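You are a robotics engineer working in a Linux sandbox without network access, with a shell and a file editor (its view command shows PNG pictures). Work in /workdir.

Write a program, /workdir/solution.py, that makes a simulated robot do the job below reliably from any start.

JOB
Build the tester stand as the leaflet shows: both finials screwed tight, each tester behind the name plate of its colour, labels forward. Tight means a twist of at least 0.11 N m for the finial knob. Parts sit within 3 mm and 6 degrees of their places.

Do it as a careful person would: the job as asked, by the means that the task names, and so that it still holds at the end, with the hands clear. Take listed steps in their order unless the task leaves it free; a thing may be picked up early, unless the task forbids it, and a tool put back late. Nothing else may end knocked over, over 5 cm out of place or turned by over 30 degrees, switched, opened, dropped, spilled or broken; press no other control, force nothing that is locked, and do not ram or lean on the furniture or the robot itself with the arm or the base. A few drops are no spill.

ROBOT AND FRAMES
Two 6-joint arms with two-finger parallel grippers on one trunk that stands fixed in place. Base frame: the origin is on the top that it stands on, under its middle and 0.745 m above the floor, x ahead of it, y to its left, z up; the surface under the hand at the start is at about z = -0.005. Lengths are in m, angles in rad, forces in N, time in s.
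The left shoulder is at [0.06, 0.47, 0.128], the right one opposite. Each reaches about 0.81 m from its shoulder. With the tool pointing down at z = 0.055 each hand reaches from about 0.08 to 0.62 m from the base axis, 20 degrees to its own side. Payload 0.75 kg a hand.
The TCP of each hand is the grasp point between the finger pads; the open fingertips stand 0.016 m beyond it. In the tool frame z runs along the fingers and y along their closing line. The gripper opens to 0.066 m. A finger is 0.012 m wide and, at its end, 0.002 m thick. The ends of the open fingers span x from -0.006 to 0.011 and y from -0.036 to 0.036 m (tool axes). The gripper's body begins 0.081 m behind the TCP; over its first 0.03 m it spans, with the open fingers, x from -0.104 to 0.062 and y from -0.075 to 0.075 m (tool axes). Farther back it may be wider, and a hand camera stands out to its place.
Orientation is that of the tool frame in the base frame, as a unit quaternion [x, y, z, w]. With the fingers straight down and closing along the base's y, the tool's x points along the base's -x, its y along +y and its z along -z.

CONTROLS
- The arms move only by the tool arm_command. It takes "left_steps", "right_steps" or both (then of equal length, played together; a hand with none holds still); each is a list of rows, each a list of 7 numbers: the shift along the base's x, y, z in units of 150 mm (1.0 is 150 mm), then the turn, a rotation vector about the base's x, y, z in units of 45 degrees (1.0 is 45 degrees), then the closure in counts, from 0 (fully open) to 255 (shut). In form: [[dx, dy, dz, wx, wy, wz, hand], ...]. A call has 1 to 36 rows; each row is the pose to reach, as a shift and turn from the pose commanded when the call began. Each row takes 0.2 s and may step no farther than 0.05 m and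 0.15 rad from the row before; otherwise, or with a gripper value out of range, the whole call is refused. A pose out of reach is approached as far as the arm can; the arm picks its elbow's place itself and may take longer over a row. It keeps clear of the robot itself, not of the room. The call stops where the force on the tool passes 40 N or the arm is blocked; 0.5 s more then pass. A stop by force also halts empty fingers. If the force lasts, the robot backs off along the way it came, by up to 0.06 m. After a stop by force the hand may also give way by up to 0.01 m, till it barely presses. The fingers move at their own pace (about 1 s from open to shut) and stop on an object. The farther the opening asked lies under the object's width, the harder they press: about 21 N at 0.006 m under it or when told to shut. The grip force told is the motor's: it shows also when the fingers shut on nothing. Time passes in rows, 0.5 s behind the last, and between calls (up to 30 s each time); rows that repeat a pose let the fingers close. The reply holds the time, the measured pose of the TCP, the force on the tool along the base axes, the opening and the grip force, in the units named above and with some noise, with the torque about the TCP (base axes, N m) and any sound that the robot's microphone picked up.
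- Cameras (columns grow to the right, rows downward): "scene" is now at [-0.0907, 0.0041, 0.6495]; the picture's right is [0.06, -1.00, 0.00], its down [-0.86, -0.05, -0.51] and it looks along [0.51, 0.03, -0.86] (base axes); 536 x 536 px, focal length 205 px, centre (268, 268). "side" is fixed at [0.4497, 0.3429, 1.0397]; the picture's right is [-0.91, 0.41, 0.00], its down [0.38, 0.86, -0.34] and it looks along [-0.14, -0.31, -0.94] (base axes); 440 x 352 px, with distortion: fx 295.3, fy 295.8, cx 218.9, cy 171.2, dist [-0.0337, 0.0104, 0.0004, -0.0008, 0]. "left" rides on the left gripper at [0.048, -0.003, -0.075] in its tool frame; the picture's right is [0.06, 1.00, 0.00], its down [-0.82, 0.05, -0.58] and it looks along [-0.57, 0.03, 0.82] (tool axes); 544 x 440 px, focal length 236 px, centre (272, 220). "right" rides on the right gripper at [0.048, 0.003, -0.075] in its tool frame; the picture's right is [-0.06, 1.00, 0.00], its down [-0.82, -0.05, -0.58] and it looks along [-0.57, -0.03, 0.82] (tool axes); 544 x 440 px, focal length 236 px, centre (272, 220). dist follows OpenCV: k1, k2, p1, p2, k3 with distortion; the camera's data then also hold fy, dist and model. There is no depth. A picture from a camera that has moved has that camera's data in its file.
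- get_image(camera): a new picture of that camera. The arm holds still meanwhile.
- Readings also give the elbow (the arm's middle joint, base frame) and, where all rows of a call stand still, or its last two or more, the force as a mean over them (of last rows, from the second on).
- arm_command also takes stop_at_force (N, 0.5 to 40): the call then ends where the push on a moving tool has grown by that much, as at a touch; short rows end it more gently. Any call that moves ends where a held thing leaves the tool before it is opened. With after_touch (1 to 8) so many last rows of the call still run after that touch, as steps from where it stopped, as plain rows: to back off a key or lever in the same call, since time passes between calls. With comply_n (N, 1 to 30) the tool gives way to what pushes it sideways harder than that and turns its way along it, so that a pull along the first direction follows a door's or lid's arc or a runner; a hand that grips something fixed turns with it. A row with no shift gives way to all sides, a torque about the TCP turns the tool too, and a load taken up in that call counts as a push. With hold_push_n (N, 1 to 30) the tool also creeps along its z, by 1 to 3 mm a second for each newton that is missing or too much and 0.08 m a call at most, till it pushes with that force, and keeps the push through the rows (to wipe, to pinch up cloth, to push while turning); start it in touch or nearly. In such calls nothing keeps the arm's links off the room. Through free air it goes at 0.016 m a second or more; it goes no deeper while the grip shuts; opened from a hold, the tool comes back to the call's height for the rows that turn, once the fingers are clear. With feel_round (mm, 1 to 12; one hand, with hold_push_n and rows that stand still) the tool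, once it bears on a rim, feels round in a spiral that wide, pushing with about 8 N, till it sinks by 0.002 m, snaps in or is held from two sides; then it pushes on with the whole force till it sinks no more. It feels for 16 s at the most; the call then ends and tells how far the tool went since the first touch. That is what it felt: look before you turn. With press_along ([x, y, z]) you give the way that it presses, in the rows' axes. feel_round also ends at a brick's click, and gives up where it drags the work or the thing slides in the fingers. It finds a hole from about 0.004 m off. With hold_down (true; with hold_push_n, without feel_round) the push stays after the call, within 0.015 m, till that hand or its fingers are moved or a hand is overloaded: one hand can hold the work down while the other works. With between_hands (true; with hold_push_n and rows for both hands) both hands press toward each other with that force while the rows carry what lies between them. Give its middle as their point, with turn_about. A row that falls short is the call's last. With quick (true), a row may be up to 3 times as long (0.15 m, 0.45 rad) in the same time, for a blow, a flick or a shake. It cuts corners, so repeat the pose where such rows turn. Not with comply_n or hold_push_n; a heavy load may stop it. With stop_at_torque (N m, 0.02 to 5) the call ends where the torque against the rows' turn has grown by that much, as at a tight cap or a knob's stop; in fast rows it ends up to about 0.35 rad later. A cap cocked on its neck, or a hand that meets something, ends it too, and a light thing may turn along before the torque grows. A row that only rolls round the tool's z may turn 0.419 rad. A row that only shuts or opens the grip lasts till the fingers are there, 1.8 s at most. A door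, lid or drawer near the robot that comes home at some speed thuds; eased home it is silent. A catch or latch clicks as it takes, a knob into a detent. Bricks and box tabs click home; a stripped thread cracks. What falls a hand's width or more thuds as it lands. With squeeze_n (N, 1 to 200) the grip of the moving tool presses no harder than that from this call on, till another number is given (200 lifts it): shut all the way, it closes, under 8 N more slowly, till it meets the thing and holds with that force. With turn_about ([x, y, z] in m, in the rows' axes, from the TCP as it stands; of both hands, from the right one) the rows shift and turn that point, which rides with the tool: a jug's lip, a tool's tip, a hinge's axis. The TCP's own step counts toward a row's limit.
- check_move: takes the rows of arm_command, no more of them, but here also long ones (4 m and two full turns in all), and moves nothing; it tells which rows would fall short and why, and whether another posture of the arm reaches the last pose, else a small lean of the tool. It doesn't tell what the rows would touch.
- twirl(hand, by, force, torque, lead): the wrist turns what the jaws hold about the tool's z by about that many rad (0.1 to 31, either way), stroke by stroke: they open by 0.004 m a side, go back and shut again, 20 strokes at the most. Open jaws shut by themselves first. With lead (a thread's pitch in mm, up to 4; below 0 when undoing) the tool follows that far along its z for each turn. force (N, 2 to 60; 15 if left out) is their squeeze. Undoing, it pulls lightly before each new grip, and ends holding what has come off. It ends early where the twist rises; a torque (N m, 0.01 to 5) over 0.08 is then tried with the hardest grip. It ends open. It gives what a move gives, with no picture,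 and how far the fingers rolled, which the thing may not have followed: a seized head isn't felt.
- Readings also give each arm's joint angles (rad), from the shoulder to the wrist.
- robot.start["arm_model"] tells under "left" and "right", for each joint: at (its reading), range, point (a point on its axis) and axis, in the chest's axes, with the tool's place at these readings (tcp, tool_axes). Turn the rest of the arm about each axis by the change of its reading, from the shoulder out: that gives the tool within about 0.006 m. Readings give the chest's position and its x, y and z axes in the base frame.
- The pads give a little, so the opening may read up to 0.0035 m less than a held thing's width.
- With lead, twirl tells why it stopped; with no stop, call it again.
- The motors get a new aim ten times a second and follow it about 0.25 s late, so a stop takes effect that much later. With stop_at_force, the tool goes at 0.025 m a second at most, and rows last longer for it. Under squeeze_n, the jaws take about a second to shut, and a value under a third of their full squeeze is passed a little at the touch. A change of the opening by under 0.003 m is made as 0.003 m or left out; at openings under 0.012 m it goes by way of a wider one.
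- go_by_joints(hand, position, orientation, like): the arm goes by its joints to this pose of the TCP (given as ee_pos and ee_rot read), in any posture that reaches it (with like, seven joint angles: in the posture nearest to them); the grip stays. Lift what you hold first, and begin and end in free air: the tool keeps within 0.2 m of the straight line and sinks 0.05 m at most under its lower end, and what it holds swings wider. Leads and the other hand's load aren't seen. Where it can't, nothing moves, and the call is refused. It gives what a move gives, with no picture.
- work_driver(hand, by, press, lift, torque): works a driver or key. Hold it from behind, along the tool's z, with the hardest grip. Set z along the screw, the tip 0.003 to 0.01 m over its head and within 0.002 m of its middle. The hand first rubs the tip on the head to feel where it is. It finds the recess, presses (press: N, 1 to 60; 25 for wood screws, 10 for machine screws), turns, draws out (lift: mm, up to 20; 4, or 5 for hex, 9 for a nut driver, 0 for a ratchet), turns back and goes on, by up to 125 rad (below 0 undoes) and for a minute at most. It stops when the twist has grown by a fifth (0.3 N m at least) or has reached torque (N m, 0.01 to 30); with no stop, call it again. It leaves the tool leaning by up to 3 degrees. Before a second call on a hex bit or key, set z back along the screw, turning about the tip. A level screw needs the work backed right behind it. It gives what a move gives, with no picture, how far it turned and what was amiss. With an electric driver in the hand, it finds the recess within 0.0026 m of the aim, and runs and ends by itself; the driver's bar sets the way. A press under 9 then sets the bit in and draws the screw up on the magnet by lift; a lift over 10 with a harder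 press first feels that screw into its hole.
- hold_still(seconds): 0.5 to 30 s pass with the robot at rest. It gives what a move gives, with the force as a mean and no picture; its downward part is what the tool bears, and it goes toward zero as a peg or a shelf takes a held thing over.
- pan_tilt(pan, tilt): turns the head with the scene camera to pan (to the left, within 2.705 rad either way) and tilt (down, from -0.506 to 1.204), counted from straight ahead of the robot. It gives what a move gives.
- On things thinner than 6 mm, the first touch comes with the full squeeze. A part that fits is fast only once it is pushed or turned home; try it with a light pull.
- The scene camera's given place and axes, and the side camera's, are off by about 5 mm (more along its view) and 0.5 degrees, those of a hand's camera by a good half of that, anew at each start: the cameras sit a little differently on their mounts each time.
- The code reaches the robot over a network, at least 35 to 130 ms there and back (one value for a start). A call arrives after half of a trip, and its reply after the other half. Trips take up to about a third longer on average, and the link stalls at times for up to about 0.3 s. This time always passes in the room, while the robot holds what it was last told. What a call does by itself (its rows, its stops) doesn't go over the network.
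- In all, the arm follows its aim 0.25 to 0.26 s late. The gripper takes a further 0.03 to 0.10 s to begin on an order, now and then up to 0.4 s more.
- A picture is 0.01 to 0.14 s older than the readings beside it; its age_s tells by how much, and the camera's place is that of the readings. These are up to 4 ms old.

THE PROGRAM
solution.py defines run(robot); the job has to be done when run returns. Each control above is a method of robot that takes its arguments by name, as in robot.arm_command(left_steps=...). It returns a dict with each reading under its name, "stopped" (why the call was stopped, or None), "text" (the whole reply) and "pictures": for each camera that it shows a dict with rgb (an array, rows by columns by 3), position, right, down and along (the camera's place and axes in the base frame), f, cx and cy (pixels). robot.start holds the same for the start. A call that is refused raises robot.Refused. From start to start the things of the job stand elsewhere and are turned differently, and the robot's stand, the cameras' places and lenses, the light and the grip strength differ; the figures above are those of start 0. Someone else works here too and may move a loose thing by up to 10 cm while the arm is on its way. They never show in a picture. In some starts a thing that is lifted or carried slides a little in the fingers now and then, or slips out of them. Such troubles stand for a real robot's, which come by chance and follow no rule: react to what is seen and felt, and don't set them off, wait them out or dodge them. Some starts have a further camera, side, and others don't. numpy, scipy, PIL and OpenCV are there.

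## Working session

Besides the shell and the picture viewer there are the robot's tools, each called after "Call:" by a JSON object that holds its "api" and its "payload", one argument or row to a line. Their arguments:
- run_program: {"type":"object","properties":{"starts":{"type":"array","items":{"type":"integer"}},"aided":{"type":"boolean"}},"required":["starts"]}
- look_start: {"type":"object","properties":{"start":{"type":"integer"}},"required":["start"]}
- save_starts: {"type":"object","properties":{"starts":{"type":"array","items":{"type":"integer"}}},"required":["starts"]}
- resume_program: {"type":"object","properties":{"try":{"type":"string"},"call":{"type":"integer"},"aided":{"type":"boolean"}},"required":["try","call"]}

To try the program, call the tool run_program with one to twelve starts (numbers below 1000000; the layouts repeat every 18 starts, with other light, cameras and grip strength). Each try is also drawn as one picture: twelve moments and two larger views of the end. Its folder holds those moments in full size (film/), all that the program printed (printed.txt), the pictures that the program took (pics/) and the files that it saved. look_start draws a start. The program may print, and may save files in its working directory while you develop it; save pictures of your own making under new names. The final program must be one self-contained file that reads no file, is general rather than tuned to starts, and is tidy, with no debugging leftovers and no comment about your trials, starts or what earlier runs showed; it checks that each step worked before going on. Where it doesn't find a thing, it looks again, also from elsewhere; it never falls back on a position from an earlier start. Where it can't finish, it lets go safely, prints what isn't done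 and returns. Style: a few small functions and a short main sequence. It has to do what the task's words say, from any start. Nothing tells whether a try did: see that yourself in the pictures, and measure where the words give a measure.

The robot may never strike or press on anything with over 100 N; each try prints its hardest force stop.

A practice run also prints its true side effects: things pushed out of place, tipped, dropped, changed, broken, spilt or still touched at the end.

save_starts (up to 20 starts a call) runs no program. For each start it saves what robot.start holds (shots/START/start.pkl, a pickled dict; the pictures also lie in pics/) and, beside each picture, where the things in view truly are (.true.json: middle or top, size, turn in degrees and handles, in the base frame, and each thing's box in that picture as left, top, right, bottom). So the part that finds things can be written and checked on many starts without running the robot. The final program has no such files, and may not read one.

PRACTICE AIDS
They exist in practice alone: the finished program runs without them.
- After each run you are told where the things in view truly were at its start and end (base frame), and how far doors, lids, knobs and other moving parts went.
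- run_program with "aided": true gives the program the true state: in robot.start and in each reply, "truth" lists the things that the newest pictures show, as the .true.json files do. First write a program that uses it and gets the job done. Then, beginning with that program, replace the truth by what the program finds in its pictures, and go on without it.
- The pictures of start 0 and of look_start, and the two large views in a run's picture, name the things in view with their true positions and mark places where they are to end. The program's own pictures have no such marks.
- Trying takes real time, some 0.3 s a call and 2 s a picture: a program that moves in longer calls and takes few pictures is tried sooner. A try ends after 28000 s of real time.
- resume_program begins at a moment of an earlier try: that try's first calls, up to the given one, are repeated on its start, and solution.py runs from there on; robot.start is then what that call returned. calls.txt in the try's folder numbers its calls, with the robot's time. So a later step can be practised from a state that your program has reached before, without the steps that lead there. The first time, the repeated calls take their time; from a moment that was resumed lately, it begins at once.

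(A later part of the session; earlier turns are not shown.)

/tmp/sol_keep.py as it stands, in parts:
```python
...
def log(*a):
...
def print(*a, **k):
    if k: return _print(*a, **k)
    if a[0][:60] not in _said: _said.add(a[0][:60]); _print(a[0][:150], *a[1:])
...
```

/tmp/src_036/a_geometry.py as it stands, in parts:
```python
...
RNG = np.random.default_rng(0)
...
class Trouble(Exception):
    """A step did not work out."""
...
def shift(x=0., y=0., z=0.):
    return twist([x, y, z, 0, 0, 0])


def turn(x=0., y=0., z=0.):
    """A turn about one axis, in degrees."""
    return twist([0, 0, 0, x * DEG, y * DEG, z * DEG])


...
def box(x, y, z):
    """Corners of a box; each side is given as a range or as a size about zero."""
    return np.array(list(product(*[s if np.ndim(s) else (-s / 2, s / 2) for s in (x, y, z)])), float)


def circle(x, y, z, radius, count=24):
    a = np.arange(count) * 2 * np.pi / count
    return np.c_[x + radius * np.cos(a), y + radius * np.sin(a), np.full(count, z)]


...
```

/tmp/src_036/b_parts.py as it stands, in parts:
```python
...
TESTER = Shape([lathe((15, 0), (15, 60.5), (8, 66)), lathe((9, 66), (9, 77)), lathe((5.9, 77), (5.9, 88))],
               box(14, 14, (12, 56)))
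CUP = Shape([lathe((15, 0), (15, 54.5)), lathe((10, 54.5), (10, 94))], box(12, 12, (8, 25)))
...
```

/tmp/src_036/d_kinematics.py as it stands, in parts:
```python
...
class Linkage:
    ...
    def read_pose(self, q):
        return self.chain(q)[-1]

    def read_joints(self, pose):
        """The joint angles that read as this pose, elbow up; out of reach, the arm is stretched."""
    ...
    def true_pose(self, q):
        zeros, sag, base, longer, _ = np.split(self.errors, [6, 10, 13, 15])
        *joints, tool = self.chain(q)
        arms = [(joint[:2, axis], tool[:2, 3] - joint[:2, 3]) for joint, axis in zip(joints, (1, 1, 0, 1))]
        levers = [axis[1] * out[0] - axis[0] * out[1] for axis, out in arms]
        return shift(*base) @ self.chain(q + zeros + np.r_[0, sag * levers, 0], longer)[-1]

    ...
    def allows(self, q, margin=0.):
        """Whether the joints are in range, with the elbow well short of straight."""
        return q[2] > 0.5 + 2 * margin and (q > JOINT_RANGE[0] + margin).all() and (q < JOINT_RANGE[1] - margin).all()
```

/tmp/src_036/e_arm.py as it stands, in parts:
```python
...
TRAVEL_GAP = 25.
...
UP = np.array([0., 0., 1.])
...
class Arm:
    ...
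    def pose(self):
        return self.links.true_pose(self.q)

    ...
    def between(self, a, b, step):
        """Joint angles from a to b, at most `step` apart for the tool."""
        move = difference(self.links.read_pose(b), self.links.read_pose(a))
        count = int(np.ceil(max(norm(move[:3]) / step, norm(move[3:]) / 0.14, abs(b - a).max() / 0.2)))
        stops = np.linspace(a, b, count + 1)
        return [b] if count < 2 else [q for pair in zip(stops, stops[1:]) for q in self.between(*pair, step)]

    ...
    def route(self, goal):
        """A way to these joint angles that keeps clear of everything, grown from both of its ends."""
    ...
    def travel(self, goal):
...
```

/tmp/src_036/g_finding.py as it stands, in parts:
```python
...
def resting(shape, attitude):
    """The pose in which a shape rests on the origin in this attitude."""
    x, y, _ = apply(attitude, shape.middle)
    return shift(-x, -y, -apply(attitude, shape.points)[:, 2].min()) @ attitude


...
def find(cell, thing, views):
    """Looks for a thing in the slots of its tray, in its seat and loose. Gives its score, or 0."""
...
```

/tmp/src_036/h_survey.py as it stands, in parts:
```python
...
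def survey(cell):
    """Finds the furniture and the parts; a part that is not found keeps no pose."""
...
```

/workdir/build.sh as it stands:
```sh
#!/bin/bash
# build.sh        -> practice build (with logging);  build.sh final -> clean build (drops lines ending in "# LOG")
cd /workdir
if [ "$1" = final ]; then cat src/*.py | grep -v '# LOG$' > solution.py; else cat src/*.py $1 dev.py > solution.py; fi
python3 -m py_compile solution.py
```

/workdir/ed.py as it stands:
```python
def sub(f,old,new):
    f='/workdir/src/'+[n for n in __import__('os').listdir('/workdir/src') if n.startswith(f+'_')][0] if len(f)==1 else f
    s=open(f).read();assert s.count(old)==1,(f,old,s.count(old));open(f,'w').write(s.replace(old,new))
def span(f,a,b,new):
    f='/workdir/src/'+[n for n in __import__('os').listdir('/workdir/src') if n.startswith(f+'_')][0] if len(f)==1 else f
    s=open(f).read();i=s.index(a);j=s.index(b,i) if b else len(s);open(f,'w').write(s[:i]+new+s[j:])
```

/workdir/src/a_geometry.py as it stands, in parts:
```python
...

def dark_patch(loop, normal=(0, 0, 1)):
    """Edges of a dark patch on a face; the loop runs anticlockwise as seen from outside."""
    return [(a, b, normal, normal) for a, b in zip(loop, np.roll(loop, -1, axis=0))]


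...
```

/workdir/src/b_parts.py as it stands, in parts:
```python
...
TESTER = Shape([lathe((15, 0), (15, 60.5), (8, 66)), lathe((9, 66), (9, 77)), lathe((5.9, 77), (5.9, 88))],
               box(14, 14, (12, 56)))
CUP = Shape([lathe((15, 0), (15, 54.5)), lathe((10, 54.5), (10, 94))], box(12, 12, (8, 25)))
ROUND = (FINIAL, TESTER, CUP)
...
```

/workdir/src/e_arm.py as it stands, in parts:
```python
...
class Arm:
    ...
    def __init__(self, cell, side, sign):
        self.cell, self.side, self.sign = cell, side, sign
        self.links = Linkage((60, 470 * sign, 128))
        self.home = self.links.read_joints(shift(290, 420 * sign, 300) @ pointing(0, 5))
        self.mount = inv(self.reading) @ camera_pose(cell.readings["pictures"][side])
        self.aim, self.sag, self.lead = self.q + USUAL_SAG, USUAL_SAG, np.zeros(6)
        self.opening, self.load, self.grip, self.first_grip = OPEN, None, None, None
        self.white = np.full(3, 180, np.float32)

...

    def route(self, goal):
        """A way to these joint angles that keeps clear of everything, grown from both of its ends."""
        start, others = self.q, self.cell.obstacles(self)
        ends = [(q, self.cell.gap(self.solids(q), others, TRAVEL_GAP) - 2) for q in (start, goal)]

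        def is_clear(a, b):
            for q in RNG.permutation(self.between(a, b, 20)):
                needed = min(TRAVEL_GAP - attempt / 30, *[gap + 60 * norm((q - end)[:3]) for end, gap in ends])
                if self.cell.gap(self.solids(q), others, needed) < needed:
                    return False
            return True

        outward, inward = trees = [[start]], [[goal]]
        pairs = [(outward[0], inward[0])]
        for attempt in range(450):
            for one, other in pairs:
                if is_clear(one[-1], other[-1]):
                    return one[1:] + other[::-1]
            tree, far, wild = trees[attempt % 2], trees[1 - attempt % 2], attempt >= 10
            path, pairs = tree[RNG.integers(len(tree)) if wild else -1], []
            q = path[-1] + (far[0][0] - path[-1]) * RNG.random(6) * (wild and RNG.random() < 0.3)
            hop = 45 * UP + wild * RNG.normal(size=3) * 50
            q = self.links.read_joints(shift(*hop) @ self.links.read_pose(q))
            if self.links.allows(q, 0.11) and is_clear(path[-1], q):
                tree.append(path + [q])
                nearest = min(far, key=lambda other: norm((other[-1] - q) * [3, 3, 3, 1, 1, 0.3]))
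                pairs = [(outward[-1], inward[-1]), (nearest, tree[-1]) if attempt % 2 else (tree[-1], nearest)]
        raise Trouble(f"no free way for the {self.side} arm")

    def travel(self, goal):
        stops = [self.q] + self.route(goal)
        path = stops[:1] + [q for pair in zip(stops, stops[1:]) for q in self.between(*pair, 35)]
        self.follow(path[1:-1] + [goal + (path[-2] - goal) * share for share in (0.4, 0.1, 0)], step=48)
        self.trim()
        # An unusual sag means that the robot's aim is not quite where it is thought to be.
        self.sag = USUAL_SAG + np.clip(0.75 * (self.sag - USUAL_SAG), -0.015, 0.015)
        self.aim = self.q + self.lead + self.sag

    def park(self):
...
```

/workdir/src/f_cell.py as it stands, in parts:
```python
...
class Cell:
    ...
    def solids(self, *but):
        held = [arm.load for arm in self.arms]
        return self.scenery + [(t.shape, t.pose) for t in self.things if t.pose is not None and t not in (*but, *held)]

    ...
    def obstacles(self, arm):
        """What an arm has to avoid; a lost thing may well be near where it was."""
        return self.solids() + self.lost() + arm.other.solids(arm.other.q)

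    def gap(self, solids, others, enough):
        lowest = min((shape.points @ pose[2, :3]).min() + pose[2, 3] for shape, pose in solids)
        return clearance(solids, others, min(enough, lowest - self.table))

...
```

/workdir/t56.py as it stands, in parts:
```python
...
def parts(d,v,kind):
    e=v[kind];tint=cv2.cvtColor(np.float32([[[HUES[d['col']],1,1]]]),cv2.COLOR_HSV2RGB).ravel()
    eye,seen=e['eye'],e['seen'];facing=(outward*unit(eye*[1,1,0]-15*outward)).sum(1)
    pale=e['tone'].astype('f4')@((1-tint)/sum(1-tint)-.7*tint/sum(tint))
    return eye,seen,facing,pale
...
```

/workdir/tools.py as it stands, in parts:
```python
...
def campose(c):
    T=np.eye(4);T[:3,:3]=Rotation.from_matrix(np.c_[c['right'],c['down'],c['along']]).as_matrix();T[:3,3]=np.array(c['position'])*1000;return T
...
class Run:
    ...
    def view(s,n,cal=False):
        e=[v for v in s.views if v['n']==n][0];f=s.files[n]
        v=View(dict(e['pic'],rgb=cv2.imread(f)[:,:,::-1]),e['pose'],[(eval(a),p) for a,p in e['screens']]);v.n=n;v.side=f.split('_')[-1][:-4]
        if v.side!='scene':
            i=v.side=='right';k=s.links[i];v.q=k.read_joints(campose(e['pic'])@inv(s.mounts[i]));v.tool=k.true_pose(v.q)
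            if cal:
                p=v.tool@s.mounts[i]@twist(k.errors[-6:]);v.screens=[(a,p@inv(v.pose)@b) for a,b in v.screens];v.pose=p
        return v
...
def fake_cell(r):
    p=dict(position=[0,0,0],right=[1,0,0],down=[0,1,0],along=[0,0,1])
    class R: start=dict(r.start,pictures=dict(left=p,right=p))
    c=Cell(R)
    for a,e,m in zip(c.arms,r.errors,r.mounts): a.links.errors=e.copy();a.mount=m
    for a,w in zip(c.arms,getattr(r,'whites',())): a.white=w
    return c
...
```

```bash
cd /workdir && cat > /tmp/e.py <<'E'
from ed import *
sub('a','''def dark_patch(''','''def rings(radius, low, high):
    """Points on two circles, staggered so that a glint along a round thing covers few of them."""
    return np.vstack([circle(0, 0, low, radius, 5), circle(0, 0, high, -radius, 5)])


def dark_patch(''')
sub('b','box(14, 14, (12, 56)))','rings(10, 12, 56))')
sub('b','box(12, 12, (8, 25)))','rings(11, 8, 25))')
sub('e','''        self.white = np.full(3, 180, np.float32)''','''        self.white, self.trail = np.full(3, 180, np.float32), []''')
span('e','    def route(self, goal):','    def travel(self, goal):','''    def route(self, goal):
        """A way to these joint angles that keeps clear of everything, grown from both of its ends.

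        Where that takes long, it may begin by going back along the arm's trail.
        """
        start, others = self.q, self.cell.obstacles(self)
        ends = [(q, self.cell.gap(self.solids(q), others, TRAVEL_GAP) - 2) for q in (start, goal)]

        def is_clear(a, b, wanted):
            for q in RNG.permutation(self.between(a, b, 20)):
                needed = min(wanted, *[gap + 60 * norm((q - end)[:3]) for end, gap in ends])
                if self.cell.gap(self.solids(q), others, needed) < needed:
                    return False
            return True

        outward, inward = trees = [[start]], [[goal]]
        pairs, back = [(outward[0], inward[0])], [start]
        for attempt in range(450):
            room = TRAVEL_GAP - attempt / 30
            for one, other in pairs:
                if is_clear(one[-1], other[-1], room):
                    return one[1:] + other[::-1]
            for q in self.trail * (attempt == 300):
                if is_clear(back[-1], q, 7):
                    back = back + [q]
                    outward.append(back)
            tree, far, wild = trees[attempt % 2], trees[1 - attempt % 2], attempt >= 10
            path, pairs = tree[RNG.integers(len(tree)) if wild else -1], []
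            q = path[-1] + (far[0][0] - path[-1]) * RNG.random(6) * (wild and RNG.random() < 0.3)
            hop = 45 * UP + wild * RNG.normal(size=3) * 50
            q = self.links.read_joints(shift(*hop) @ self.links.read_pose(q))
            if self.links.allows(q, 0.11) and is_clear(path[-1], q, room):
                tree.append(path + [q])
                nearest = min(far, key=lambda other: norm((other[-1] - q) * [3, 3, 3, 1, 1, 0.3]))
                pairs = [(outward[-1], inward[-1]), (nearest, tree[-1]) if attempt % 2 else (tree[-1], nearest)]
        raise Trouble(f"no free way for the {self.side} arm")

''')
sub('e','''        stops = [self.q] + self.route(goal)
''','''        stops = [self.q] + self.route(goal)
        self.trail = stops[::-1] + self.trail[:15]
''')
E
PYTHONPATH=/workdir:$PYTHONPATH python3 /tmp/e.py; cat ed.py; sed -n 1,60p smoke.py
```

```text
def sub(f,old,new):
    f='/workdir/src/'+[n for n in __import__('os').listdir('/workdir/src') if n.startswith(f+'_')][0] if len(f)==1 else f
    s=open(f).read();assert s.count(old)==1,(f,old,s.count(old));open(f,'w').write(s.replace(old,new))
def span(f,a,b,new):
    f='/workdir/src/'+[n for n in __import__('os').listdir('/workdir/src') if n.startswith(f+'_')][0] if len(f)==1 else f
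    s=open(f).read();i=s.index(a);j=s.index(b,i) if b else len(s);open(f,'w').write(s[:i]+new+s[j:])
# smoke.py run start [full]: runs solution.py on an ideal mock robot from a logged survey (vision stubbed); log in /tmp/smoke/log.txt
import sys,os,runpy,numpy as np,tools,time
from scipy.spatial.transform import Rotation
r=tools.Run(sys.argv[1],sys.argv[2]);os.makedirs('/tmp/smoke',exist_ok=True);os.chdir('/tmp/smoke')
G={};exec(compile(open('/workdir/solution.py').read().replace('one_way < 4.5','one_way < 30'),'/workdir/solution.py','exec'),G)
class Mock:
    class Refused(Exception): pass
    def __init__(s):
        s.P={k:tools.eepose(r.start,k) for k in('left','right')};s.W={k:66. for k in s.P};s.t=0
        s.start=dict(r.start);s.start.pop('truth',0);s.M=dict(zip(s.P,r.mounts));s.want=0
        s.A=dict(s.P);s.K={k:G['Linkage']((60,470*g,128)) for k,g in(('left',1),('right',-1))}
    def rep(s,**k):
        d=dict(stopped=None,text='',time=s.t)
        for a,P in s.P.items(): d.update({a+'_ee_pos':P[:3,3]/1000,a+'_ee_rot':Rotation.from_matrix(P[:3,:3]).as_quat(),a+'_gripper_width':s.W[a]/1000,a+'_contact_force':[0,0,0],a+'_ft_torque':[0,0,0]})
        return dict(d,**k)
    def arm_command(s,**k):
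        for a in s.P:
            rows=k.get(a+'_steps')
            if rows:
                assert 1<=len(rows)<=36;P0=s.A[a];s.t+=.2*len(rows)+.5
                for w in rows:
                    P=tools.moved(P0,np.array(w[:6])*np.repeat([150,np.pi/4],3));d=tools.difference(P,s.A[a]);assert np.linalg.norm(d[:3])<=50 and np.linalg.norm(d[3:])<=.15 and 0<=w[6]<=255,d;s.A[a]=P
                    K=s.K[a];q=K.read_joints(P);L=G['FRICTION_LEAD'];s.P[a]=K.read_pose(np.clip(K.read_joints(s.P[a]),q-L,q+L))
                s.W[a]=s.want if w[6]==255 else 66*(1-w[6]/255)
        s.n=getattr(s,'n',0)+('stop_at_torque' in k);r=s.rep()
        if s.n==3 and w[6]==255:
            r['left_ft_torque']=r['right_ft_torque']=[0,0,.4]
            if 'stop_at_torque' in k: r['stopped']='the torque grew';s.A=dict(s.A,**{a:s.P[a] for a in s.P if a+'_steps' in k})
        if w[6]==0: s.n=0
        return r
    def pan_tilt(s,**k): return s.rep()
    def hold_still(s,**k): return s.rep()
    def get_image(s,camera):
        p=dict(r.start['pictures'][camera],rgb=np.full((440,544,3),100,'u1'))
        if camera in s.P: C=s.P[camera]@s.M[camera];p.update(position=C[:3,3]/1000,right=C[:3,0],down=C[:3,1],along=C[:3,2])
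        return dict(pictures={camera:p},text='')
F=G['Fit'];fi=F.__init__
def f(s,*a,**k): fi(s,*a,**k);s.quality=.9*(s.count>0)
F.__init__=f;F.search=lambda s:None;F.refine=lambda s,x:None
G['View'].likeness=lambda s,p,h:np.ones(len(p));rl=G['read_label'];G['read_label']=lambda *a,**k:0*np.nan_to_num(rl(*a))
sv=G['survey']
def survey(c):
    if len(sys.argv)>3: sv(c)
    th,sc,_=r.survey if hasattr(r,'survey') else (r.things,r.scenery,0)
    for a,e in zip(c.arms,r.errors): a.links.errors=e;c.robot._r.A[a.side]=c.robot._r.P[a.side]=a.links.read_pose(a.home)
    c.call('hold_still')
    for a in c.arms: a.aim=a.q;a.trim()
    c.scenery=[(eval(a,G),p) for a,p in sc]
    for t,(n,sh,p,*x) in zip(c.things,th): t.pose=p;t.sunk=(x+[0])[0]
    c.table=c.plinth.pose[2,3]
G['survey']=survey;pk=G['grasp']
def pick(c,a,t,g): c.robot._r.want=g.width;return pk(c,a,t,g)
G['grasp']=pick
sk=G['sink'];G['sink']=lambda a,most,step=5:(lambda m:sk(a,m-1e-6,m/2))({20:20,89:56.5}.get(most,most-12.5))
np.seterr(all='ignore');G['run'](Mock());print(os.popen('grep -A30 Traceback log.txt;tail -1 log.txt').read())
```

```bash
cd /workdir && cat > t76.py <<'E'
import tools,time
from tools import *
tools.log=lambda *a:None
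r=Run(31,78);c=fake_cell(r)
for a in c.arms: a.links.errors=a.links.errors*0
c.scenery=[(eval(a),p) for a,p in r.survey[1]];c.table=-5.
c.plinth.pose=shift(254,16,-5)@turn(z=152)
for p in c.parts[:12]: p.pose,p.sunk,p.holder=p.seat
def setq(a,q):
    P=a.links.read_pose(q);c.readings[a.side+'_ee_pos']=P[:3,3]/1000;c.readings[a.side+'_ee_rot']=Rotation.from_matrix(P[:3,:3]).as_quat()
def qof(n):
    j=json.load(open(f'runs/036_start96/pics/{n}_right.json'));return R.links.read_joints(campose(j)@inv(R.mount))
L,R=c.arms;setq(L,L.home)
qa,qb,qc=qof(1305),qof(1316),qof(1328);print(qa,qb,qc)
cup=shift(66,98,-5)@resting(CUP,turn(z=-90+38)@turn(x=-90))
for trial in range(6):
    c.cup.pose=cup;R.load=c.cup;R.grip=inv(R.links.true_pose(qof(1324)))@cup;c.readings['right_gripper_width']=.03;R.trail=[qa,R.home];setq(R,qa)
    try: stops=[qa]+R.route(qb)
    except Trouble: print('no way in');continue
    trail=stops[::-1]+R.trail
    R.load=None;c.readings['right_gripper_width']=.066;setq(R,qc);out=[]
    for R.trail in ([],trail):
        t=time.time()
        try:
            w=[qc]+R.route(R.home);out.append((len(w),round(min(c.gap(R.solids(q),c.obstacles(R),30) for p in zip(w,w[1:]) for q in R.between(*p,8)),1),round(time.time()-t)))
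        except Trouble: out.append('stuck')
    print(len(stops),out,flush=True)
E
OMP_NUM_THREADS=1 timeout 550 python3 t76.py
```

```text
[ 1.34 -0.    2.11 -0.03  1.03  1.37] [ 1.57  0.9   0.77 -0.03  1.5   0.84] [ 1.57  0.91  0.63 -0.01  1.62  0.82]
10 ['stuck', (14, np.float64(11.9), 6)]
8 ['stuck', (12, np.float64(13.3), 6)]
8 ['stuck', (15, np.float64(14.4), 6)]
no way in
no way in
no way in
```

```bash
cd /workdir && grep -l "find_missing\|find_loose" t*.py
```

```text
(no output)
```

```bash
cd /workdir && cat > t77.py <<'E'
# survey regression: scores of round things with old and new cores
import tools
from tools import *
tools.log=lambda *a:None
new=(TESTER.core,CUP.core);old=(box(14,14,(12,56)),box(12,12,(8,25)))
for arg in sys.argv[1:]:
    n,k=arg.split(':');r=Run(n,k);c=fake_cell(r);th,sc,end=r.survey
    c.scenery=[(eval(a),p) for a,p in sc]
    V=[r.view(e['n'],True) for e in r.views if e['n']<=end];V=[v for v in V if v.side!='scene']
    for v in V: v.arm=c.arms[v.side=='right']
    for TESTER.core,CUP.core in (old,new):
        for t,(_,sh,p,s) in zip(c.things,th): t.pose,t.sunk=p,s
        c.table=c.plinth.pose[2,3];R=[c.cup]+c.testers;P=[t.pose for t in R]
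        for t in R: t.pose=None
        S=[find(c,t,V) for t in R]
        print(arg,np.round(S,2),[None if t.pose is None else int(norm((t.pose-p)[:3,3])) for t,p in zip(R,P)],flush=True)
E
(OMP_NUM_THREADS=1 timeout 570 python3 t77.py 34:86 34:88 34:90 31:79 31:81 31:83 > o1.txt 2>&1 &) ; OMP_NUM_THREADS=1 timeout 570 python3 t77.py 34:87 34:89 34:91 31:80 31:82 31:85 > o2.txt 2>&1; sleep 5; cat o1.txt o2.txt
```

```text
34:86 [0.62 0.62 0.62 0.68 0.63 0.59] [0, 0, 0, 0, 0, 0]
34:86 [0.62 0.66 0.62 0.68 0.63 0.6 ] [0, 0, 0, 0, 0, 0]
34:88 [0.62 0.64 0.57 0.63 0.68 0.6 ] [1, 2, 0, 0, 0, 0]
34:88 [0.62 0.64 0.58 0.63 0.68 0.6 ] [2, 2, 0, 0, 0, 0]
34:90 [0.6  0.61 0.6  0.64 0.61 0.6 ] [0, 1, 0, 0, 0, 1]
34:90 [0.6  0.6  0.61 0.64 0.62 0.59] [0, 1, 0, 0, 0, 1]
31:79 [0.62 0.5  0.6  0.65 0.63 0.57] [1, 0, 0, 0, 0, 0]
31:79 [0.62 0.5  0.6  0.65 0.63 0.57] [1, 0, 0, 0, 0, 0]
34:87 [0.6  0.61 0.59 0.65 0.71 0.64] [0, 0, 0, 0, 0, 0]
34:87 [0.6  0.62 0.59 0.65 0.71 0.64] [0, 0, 0, 0, 0, 0]
34:89 [0.58 0.6  0.53 0.64 0.62 0.59] [0, 0, 0, 0, 0, 0]
34:89 [0.58 0.6  0.54 0.64 0.62 0.59] [0, 0, 0, 0, 0, 0]
34:91 [0.55 0.68 0.59 0.59 0.66 0.63] [0, 0, 0, 0, 0, 0]
34:91 [0.55 0.68 0.58 0.58 0.66 0.63] [0, 0, 0, 0, 0, 0]
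31:80 [0.6  0.66 0.59 0.65 0.63 0.61] [0, 0, 0, 0, 1, 0]
31:80 [0.61 0.65 0.59 0.65 0.63 0.61] [0, 0, 0, 0, 1, 0]
31:82 [0.57 0.65 0.64 0.65 0.68 0.62] [0, 0, 1, 0, 0, 0]
31:82 [0.56 0.65 0.64 0.65 0.68 0.62] [0, 0, 1, 0, 0, 0]
31:85 [0.6  0.64 0.6  0.65 0.66 0.64] [0, 0, 0, 0, 0, 0]
31:85 [0.61 0.64 0.61 0.65 0.63 0.64] [0, 0, 0, 0, 0, 0]
```

```bash
cd /workdir && ./build.sh && OMP_NUM_THREADS=1 python3 smoke.py 18 1 | uniq -c | tail -3; ./build.sh final && wc -l solution.py && grep -c "LOG\|log(\"" solution.py; python3 -m pyflakes solution.py 2>&1 | head; rm -rf /tmp/src_037; cp -r src /tmp/src_037; df -h /workdir | tail -1
```

```text
      1 The stand is built.
      1 [823] END cpu 114 wall 115 sim 1449 pics 188
      1 
1782 solution.py
0
python3.13: No module named pyflakes
/dev/vda        252G   11G   72G  13% /
```

Call:
{"api": "run_program", "payload": {
  "starts": [101,103,104,105,106,107,108,109]
}}

```text
start 101: the program ran to its end; ended at 2253 s after 1136 calls; force stops 0; side effects: none; picture: runs/037_start101/film.png
truly, at the start (base frame, m): display plinth middle [0.31, 0.027, 0.015], turned -90.0 degrees; riser middle [0.356, 0.368, 0.031], turned -97.0 degrees; display post middle [0.436, -0.167, 0.102], turned -83.0 degrees; display post middle [0.456, -0.316, 0.102], turned -83.0 degrees; header card middle [0.44, 0.334, 0.039], turned -81.0 degrees; name plate middle [0.305, 0.24, 0.017], turned -81.0 degrees; tester middle [0.322, -0.314, 0.057], turned -47.0 degrees; name plate middle [0.236, 0.262, 0.017], turned -81.0 degrees; tester middle [0.362, -0.177, 0.057], turned -58.0 degrees; name plate middle [0.283, 0.383, 0.017], turned -81.0 degrees; tester middle [0.381, -0.326, 0.057], turned -73.0 degrees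; name plate middle [0.224, 0.341, 0.017], turned -81.0 degrees; tester middle [0.372, -0.251, 0.057], turned -113.0 degrees; name plate middle [0.294, 0.311, 0.017], turned -81.0 degrees; tester middle [0.302, -0.22, 0.057], turned -98.0 degrees; blotter cup middle [0.289, -0.449, 0.014], turned -169.0 degrees
truly, at the end (base frame, m): display plinth middle [0.19, 0.015, 0.015], turned -92.0 degrees; riser middle [0.216, 0.014, 0.042], turned -92.0 degrees; display post middle [0.263, 0.125, 0.104], turned -93.0 degrees; display post middle [0.257, -0.099, 0.104], turned -92.0 degrees; header card middle [0.26, 0.012, 0.156], turned -92.0 degrees; name plate middle [0.12, 0.091, 0.035], turned -92.0 degrees; tester middle [0.156, 0.091, 0.059], turned -92.0 degrees; name plate middle [0.119, 0.016, 0.035], turned -92.0 degrees; tester middle [0.154, 0.016, 0.059], turned -92.0 degrees; name plate middle [0.116, -0.058, 0.035], turned -92.0 degrees; tester middle [0.151, -0.059, 0.059], turned -91.0 degrees; name plate middle [0.198, 0.078, 0.064], turned -92.0 degrees; tester middle [0.226, 0.078, 0.088], turned -91.0 degrees; name plate middle [0.194, -0.049, 0.064], turned -92.0 degrees; tester middle [0.222, -0.049, 0.088], turned -92.0 degrees; blotter cup middle [0.224, 0.015, 0.091], turned -119.0 degrees
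The stand is built.

start 103: the program ran to its end; ended at 2009 s after 1003 calls; force stops 0; side effects: none; picture: runs/037_start103/film.png
truly, at the start (base frame, m): display plinth middle [0.277, -0.029, 0.013], turned -90.0 degrees; riser middle [0.326, 0.345, 0.029], turned -73.0 degrees; display post middle [0.415, -0.232, 0.1], turned -91.0 degrees; display post middle [0.412, -0.382, 0.1], turned -91.0 degrees; header card middle [0.39, 0.321, 0.037], turned -73.0 degrees; name plate middle [0.27, 0.21, 0.015], turned -73.0 degrees; tester middle [0.273, -0.344, 0.055], turned -56.0 degrees; name plate middle [0.199, 0.222, 0.015], turned -73.0 degrees; tester middle [0.34, -0.231, 0.055], turned -66.0 degrees; name plate middle [0.229, 0.348, 0.015], turned -73.0 degrees; tester middle [0.337, -0.381, 0.055], turned -81.0 degrees; name plate middle [0.176, 0.299, 0.015], turned -73.0 degrees; tester middle [0.358, -0.313, 0.055], turned 169.0 degrees; name plate middle [0.25, 0.279, 0.015], turned -73.0 degrees; tester middle [0.256, -0.264, 0.055], turned 92.0 degrees; blotter cup middle [0.504, -0.424, 0.012], turned 89.0 degrees
truly, at the end (base frame, m): display plinth middle [0.204, -0.004, 0.013], turned -91.0 degrees; riser middle [0.23, -0.004, 0.04], turned -91.0 degrees; display post middle [0.275, 0.107, 0.102], turned 89.0 degrees; display post middle [0.273, -0.117, 0.102], turned -92.0 degrees; header card middle [0.274, -0.005, 0.154], turned -91.0 degrees; name plate middle [0.132, 0.072, 0.033], turned -91.0 degrees; tester middle [0.168, 0.072, 0.057], turned -91.0 degrees; name plate middle [0.132, -0.004, 0.033], turned -90.0 degrees; tester middle [0.167, -0.003, 0.057], turned -89.0 degrees; name plate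 middle [0.131, -0.078, 0.033], turned -91.0 degrees; tester middle [0.167, -0.078, 0.057], turned -92.0 degrees; name plate middle [0.211, 0.06, 0.062], turned -91.0 degrees; tester middle [0.238, 0.059, 0.086], turned -89.0 degrees; name plate middle [0.21, -0.068, 0.062], turned -91.0 degrees; tester middle [0.237, -0.067, 0.086], turned -89.0 degrees; blotter cup middle [0.238, -0.004, 0.089], turned 108.0 degrees
The stand is built.

start 104: the program ran to its end; ended at 2142 s after 1064 calls; force stops 0; side effects: none; picture: runs/037_start104/film.png
truly, at the start (base frame, m): display plinth middle [0.373, -0.003, 0.009], turned 6.0 degrees; riser middle [0.373, 0.297, 0.025], turned 91.0 degrees; display post middle [0.453, -0.192, 0.096], turned -88.0 degrees; display post middle [0.457, -0.342, 0.096], turned -88.0 degrees; header card middle [0.463, 0.27, 0.033], turned -88.0 degrees; name plate middle [0.318, 0.193, 0.011], turned -88.0 degrees; tester middle [0.317, -0.311, 0.051], turned -53.0 degrees; name plate middle [0.252, 0.223, 0.011], turned -88.0 degrees; tester middle [0.378, -0.194, 0.051], turned -63.0 degrees; name plate middle [0.314, 0.337, 0.011], turned -88.0 degrees; tester middle [0.383, -0.344, 0.051], turned -78.0 degrees; name plate middle [0.25, 0.303, 0.011], turned -88.0 degrees; tester middle [0.369, -0.262, 0.051], turned 55.0 degrees; name plate middle [0.316, 0.265, 0.011], turned -88.0 degrees; tester middle [0.314, -0.231, 0.051], turned -103.0 degrees; blotter cup middle [0.547, -0.253, 0.008], turned -84.0 degrees
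truly, at the end (base frame, m): display plinth middle [0.21, 0.038, 0.009], turned 8.0 degrees; riser middle [0.207, 0.063, 0.036], turned 8.0 degrees; display post middle [0.09, 0.093, 0.098], turned 7.0 degrees; display post middle [0.312, 0.122, 0.098], turned 7.0 degrees; header card middle [0.201, 0.108, 0.15], turned 8.0 degrees; name plate middle [0.145, -0.044, 0.029], turned 8.0 degrees; tester middle [0.142, -0.008, 0.053], turned 8.0 degrees; name plate middle [0.22, -0.034, 0.029], turned 8.0 degrees; tester middle [0.215, 0.002, 0.053], turned 7.0 degrees; name plate middle [0.294, -0.024, 0.029], turned 8.0 degrees; tester middle [0.29, 0.012, 0.053], turned 8.0 degrees; name plate middle [0.146, 0.035, 0.058], turned 8.0 degrees; tester middle [0.142, 0.063, 0.082], turned 7.0 degrees; name plate middle [0.273, 0.053, 0.058], turned 8.0 degrees; tester middle [0.268, 0.08, 0.082], turned 6.0 degrees; blotter cup middle [0.206, 0.071, 0.085], turned -20.0 degrees
The stand is built.

start 105: the program ran to its end; ended at 2615 s after 1284 calls; force stops 0; side effects: none; picture: runs/037_start105/film.png
truly, at the start (base frame, m): display plinth middle [0.298, 0.049, 0.009], turned 166.0 degrees; riser middle [0.375, 0.316, 0.025], turned -96.0 degrees; display post middle [0.417, -0.175, 0.095], turned -91.0 degrees; display post middle [0.416, -0.325, 0.095], turned -91.0 degrees; header card middle [0.447, 0.309, 0.033], turned -96.0 degrees; name plate middle [0.293, 0.253, 0.011], turned -96.0 degrees; tester middle [0.276, -0.288, 0.051], turned -56.0 degrees; name plate middle [0.232, 0.292, 0.011], turned -96.0 degrees; tester middle [0.342, -0.174, 0.051], turned -66.0 degrees; name plate middle [0.308, 0.396, 0.011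], turned -96.0 degrees; tester middle [0.341, -0.324, 0.051], turned -81.0 degrees; name plate middle [0.24, 0.371, 0.011], turned -96.0 degrees; tester middle [0.341, -0.249, 0.051], turned -121.0 degrees; name plate middle [0.301, 0.324, 0.011], turned -96.0 degrees; tester middle [0.277, -0.208, 0.051], turned -106.0 degrees; blotter cup middle [0.446, -0.082, 0.008], turned -47.0 degrees
truly, at the end (base frame, m): display plinth middle [0.227, 0.037, 0.009], turned 133.0 degrees; riser middle [0.209, 0.02, 0.036], turned 133.0 degrees; display post middle [0.099, 0.071, 0.097], turned -48.0 degrees; display post middle [0.251, -0.093, 0.097], turned 133.0 degrees; header card middle [0.176, -0.011, 0.15], turned 133.0 degrees; name plate middle [0.331, 0.03, 0.029], turned 133.0 degrees; tester middle [0.305, 0.006, 0.053], turned 130.0 degrees; name plate middle [0.28, 0.085, 0.029], turned 133.0 degrees; tester middle [0.254, 0.062, 0.053], turned 131.0 degrees; name plate middle [0.228, 0.141, 0.029], turned 133.0 degrees; tester middle [0.203, 0.116, 0.053], turned 133.0 degrees; name plate middle [0.267, -0.014, 0.058], turned 133.0 degrees; tester middle [0.247, -0.033, 0.082], turned 136.0 degrees; name plate middle [0.18, 0.079, 0.058], turned 133.0 degrees; tester middle [0.16, 0.061, 0.082], turned 133.0 degrees; blotter cup middle [0.203, 0.013, 0.085], turned -131.0 degrees
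The stand is built.

start 106: the program ran to its end; ended at 2137 s after 1044 calls; force stops 0; side effects: none; picture: runs/037_start106/film.png
truly, at the start (base frame, m): display plinth middle [0.305, 0.036, 0.013], turned -88.0 degrees; riser middle [0.376, 0.351, 0.029], turned -95.0 degrees; display post middle [0.455, -0.187, 0.099], turned -95.0 degrees; display post middle [0.441, -0.337, 0.099], turned -95.0 degrees; header card middle [0.468, 0.327, 0.037], turned -89.0 degrees; name plate middle [0.322, 0.252, 0.015], turned -89.0 degrees; tester middle [0.305, -0.288, 0.055], turned -60.0 degrees; name plate middle [0.257, 0.283, 0.015], turned -89.0 degrees; tester middle [0.375, -0.172, 0.055], turned -61.0 degrees; name plate middle [0.32, 0.396, 0.015], turned -89.0 degrees; tester middle [0.366, -0.329, 0.055], turned -85.0 degrees; name plate middle [0.255, 0.363, 0.015], turned -89.0 degrees; tester middle [0.373, -0.255, 0.055], turned -125.0 degrees; name plate middle [0.321, 0.324, 0.015], turned -89.0 degrees; tester middle [0.312, -0.209, 0.055], turned -110.0 degrees; blotter cup middle [0.461, -0.086, 0.012], turned -5.0 degrees
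truly, at the end (base frame, m): display plinth middle [0.215, 0.049, 0.013], turned -108.0 degrees; riser middle [0.239, 0.042, 0.04], turned -108.0 degrees; display post middle [0.315, 0.135, 0.101], turned -108.0 degrees; display post middle [0.248, -0.079, 0.101], turned 72.0 degrees; header card middle [0.282, 0.029, 0.154], turned -108.0 degrees; name plate middle [0.169, 0.142, 0.033], turned -108.0 degrees; tester middle [0.201, 0.132, 0.057], turned -107.0 degrees; name plate middle [0.146, 0.071, 0.033], turned -107.0 degrees; tester middle [0.179, 0.06, 0.057], turned -107.0 degrees; name plate middle [0.123, -0.001, 0.033], turned -108.0 degrees; tester middle [0.156, -0.011, 0.057], turned -107.0 degrees; name plate middle [0.24, 0.109, 0.062], turned -107.0 degrees; tester middle [0.266, 0.1, 0.086], turned -108.0 degrees; name plate middle [0.201, -0.013, 0.062], turned -108.0 degrees; tester middle [0.227, -0.021, 0.086], turned -109.0 degrees; blotter cup middle [0.247, 0.04, 0.089], turned -141.0 degrees
The stand is built.

start 107: the program ran to its end; ended at 1965 s after 1002 calls; force stops 0; side effects: none; picture: runs/037_start107/film.png
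truly, at the start (base frame, m): display plinth middle [0.33, 0.005, 0.006], turned -87.0 degrees; riser middle [0.377, 0.292, 0.022], turned -87.0 degrees; display post middle [0.468, -0.206, 0.093], turned -94.0 degrees; display post middle [0.458, -0.356, 0.093], turned -94.0 degrees; header card middle [0.449, 0.296, 0.03], turned -87.0 degrees; name plate middle [0.306, 0.216, 0.008], turned -87.0 degrees; tester middle [0.321, -0.312, 0.048], turned -59.0 degrees; name plate middle [0.24, 0.244, 0.008], turned -87.0 degrees; tester middle [0.393, -0.201, 0.048], turned -69.0 degrees; name plate middle [0.298, 0.36, 0.008], turned -87.0 degrees; tester middle [0.383, -0.351, 0.048], turned -84.0 degrees; name plate middle [0.235, 0.324, 0.008], turned -87.0 degrees; tester middle [0.388, -0.276, 0.048], turned -124.0 degrees; name plate middle [0.302, 0.288, 0.008], turned -87.0 degrees; tester middle [0.328, -0.241, 0.048], turned 39.0 degrees; blotter cup middle [0.483, -0.263, 0.051], turned -145.0 degrees
truly, at the end (base frame, m): display plinth middle [0.218, -0.005, 0.006], turned -86.0 degrees; riser middle [0.243, -0.003, 0.033], turned -86.0 degrees; display post middle [0.295, -0.112, 0.095], turned 93.0 degrees; display post middle [0.281, 0.111, 0.095], turned 93.0 degrees; header card middle [0.288, -0.001, 0.147], turned -86.0 degrees; name plate middle [0.141, 0.065, 0.026], turned -86.0 degrees; tester middle [0.176, 0.068, 0.05], turned -85.0 degrees; name plate middle [0.146, -0.009, 0.026], turned -86.0 degrees; tester middle [0.181, -0.007, 0.05], turned -86.0 degrees; name plate middle [0.151, -0.085, 0.026], turned -86.0 degrees; tester middle [0.186, -0.082, 0.05], turned -88.0 degrees; name plate middle [0.22, 0.059, 0.055], turned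 -87.0 degrees; tester middle [0.247, 0.062, 0.079], turned -86.0 degrees; name plate middle [0.228, -0.068, 0.055], turned -86.0 degrees; tester middle [0.255, -0.065, 0.079], turned -85.0 degrees; blotter cup middle [0.252, -0.002, 0.082], turned 174.0 degrees
The stand is built.

start 108: the program ran to its end; ended at 2274 s after 1074 calls; force stops 0; side effects: none; picture: runs/037_start108/film.png
truly, at the start (base frame, m): display plinth middle [0.223, 0.002, 0.012], turned 82.0 degrees; riser middle [0.312, 0.385, 0.028], turned -102.0 degrees; display post middle [0.394, -0.207, 0.099], turned -93.0 degrees; display post middle [0.387, -0.357, 0.099], turned -93.0 degrees; header card middle [0.397, 0.286, 0.036], turned -90.0 degrees; name plate middle [0.25, 0.214, 0.014], turned -90.0 degrees; tester middle [0.249, -0.316, 0.054], turned -58.0 degrees; name plate middle [0.185, 0.246, 0.014], turned -90.0 degrees; tester middle [0.319, -0.204, 0.054], turned -68.0 degrees; name plate middle [0.25, 0.358, 0.014], turned -90.0 degrees; tester middle [0.313, -0.354, 0.054], turned -83.0 degrees; name plate middle [0.185, 0.326, 0.014], turned -90.0 degrees; tester middle [0.326, -0.262, 0.054], turned -8.0 degrees; name plate middle [0.25, 0.286, 0.014], turned -90.0 degrees; tester middle [0.253, -0.236, 0.054], turned -108.0 degrees; blotter cup middle [0.477, -0.317, 0.011], turned 87.0 degrees
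truly, at the end (base frame, m): display plinth middle [0.223, 0.002, 0.012], turned 82.0 degrees; riser middle [0.198, 0.006, 0.039], turned 82.0 degrees; display post middle [0.139, -0.099, 0.101], turned 82.0 degrees; display post middle [0.169, 0.122, 0.101], turned 81.0 degrees; header card middle [0.154, 0.011, 0.153], turned 82.0 degrees; name plate middle [0.285, -0.081, 0.032], turned 82.0 degrees; tester middle [0.25, -0.077, 0.056], turned 82.0 degrees; name plate middle [0.295, -0.008, 0.032], turned 82.0 degrees; tester middle [0.26, -0.003, 0.056], turned 82.0 degrees; name plate middle [0.305, 0.067, 0.032], turned 82.0 degrees; tester middle [0.27, 0.072, 0.056], turned 82.0 degrees; name plate middle [0.209, -0.06, 0.061], turned 82.0 degrees; tester middle [0.181, -0.057, 0.085], turned 81.0 degrees; name plate middle [0.226, 0.068, 0.061], turned 82.0 degrees; tester middle [0.199, 0.071, 0.085], turned 82.0 degrees; blotter cup middle [0.191, 0.008, 0.088], turned -34.0 degrees
Trouble: the finial of the right post is not where it should be.
The stand is built.

start 109: the program ran to its end; ended at 2204 s after 1074 calls; force stops 0; side effects: none; picture: runs/037_start109/film.png
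truly, at the start (base frame, m): display plinth middle [0.344, -0.106, 0.009], turned -88.0 degrees; riser middle [0.372, 0.178, 0.025], turned -92.0 degrees; display post middle [0.427, -0.319, 0.095], turned -95.0 degrees; display post middle [0.414, -0.468, 0.095], turned -95.0 degrees; header card middle [0.444, 0.175, 0.033], turned -92.0 degrees; name plate middle [0.295, 0.108, 0.011], turned -92.0 degrees; tester middle [0.294, -0.414, 0.051], turned 173.0 degrees; name plate middle [0.231, 0.143, 0.011], turned -92.0 degrees; tester middle [0.34, -0.297, 0.051], turned 92.0 degrees; name plate middle [0.3, 0.252, 0.011], turned -92.0 degrees; tester middle [0.339, -0.461, 0.051], turned -85.0 degrees; name plate middle [0.234, 0.223, 0.011], turned -92.0 degrees; tester middle [0.346, -0.387, 0.051], turned -125.0 degrees; name plate middle [0.297, 0.18, 0.011], turned -92.0 degrees; tester middle [0.283, -0.323, 0.051], turned -38.0 degrees; blotter cup middle [0.416, -0.414, 0.054], turned 144.0 degrees
truly, at the end (base frame, m): display plinth middle [0.169, -0.08, 0.009], turned -88.0 degrees; riser middle [0.194, -0.079, 0.036], turned -89.0 degrees; display post middle [0.236, 0.034, 0.097], turned 91.0 degrees; display post middle [0.242, -0.19, 0.097], turned -89.0 degrees; header card middle [0.239, -0.078, 0.15], turned -88.0 degrees; name plate middle [0.095, -0.008, 0.029], turned -88.0 degrees; tester middle [0.13, -0.006, 0.053], turned -87.0 degrees; name plate middle [0.097, -0.082, 0.029], turned -88.0 degrees; tester middle [0.132, -0.08, 0.053], turned -89.0 degrees; name plate middle [0.099, -0.157, 0.029], turned -88.0 degrees; tester middle [0.134, -0.155, 0.053], turned -89.0 degrees; name plate middle [0.173, -0.016, 0.058], turned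 -89.0 degrees; tester middle [0.2, -0.015, 0.082], turned -88.0 degrees; name plate middle [0.176, -0.144, 0.058], turned -89.0 degrees; tester middle [0.204, -0.143, 0.082], turned -87.0 degrees; blotter cup middle [0.202, -0.078, 0.085], turned 41.0 degrees
The stand is built.
```

```bash
cd /workdir; cmp solution.py runs/037_start101/solution.py && echo same; python3 - <<'E'
import cv2,glob
for f in sorted(glob.glob('runs/037_*/film.png')): print(f,cv2.imread(f).shape)
E
ls runs/037_start101/film
```

```text
same
runs/037_start101/film.png (1000, 1280, 3)
runs/037_start103/film.png (1000, 1280, 3)
runs/037_start104/film.png (1000, 1280, 3)
runs/037_start105/film.png (1000, 1280, 3)
runs/037_start106/film.png (1000, 1280, 3)
runs/037_start107/film.png (1000, 1280, 3)
runs/037_start108/film.png (1000, 1280, 3)
runs/037_start109/film.png (1000, 1280, 3)
00_0s.png
01_55s.png
02_112s.png
03_201s.png
04_335s.png
05_520s.png
06_809s.png
07_1051s.png
08_1293s.png
09_1512s.png
10_1866s.png
11_2253s.png
```

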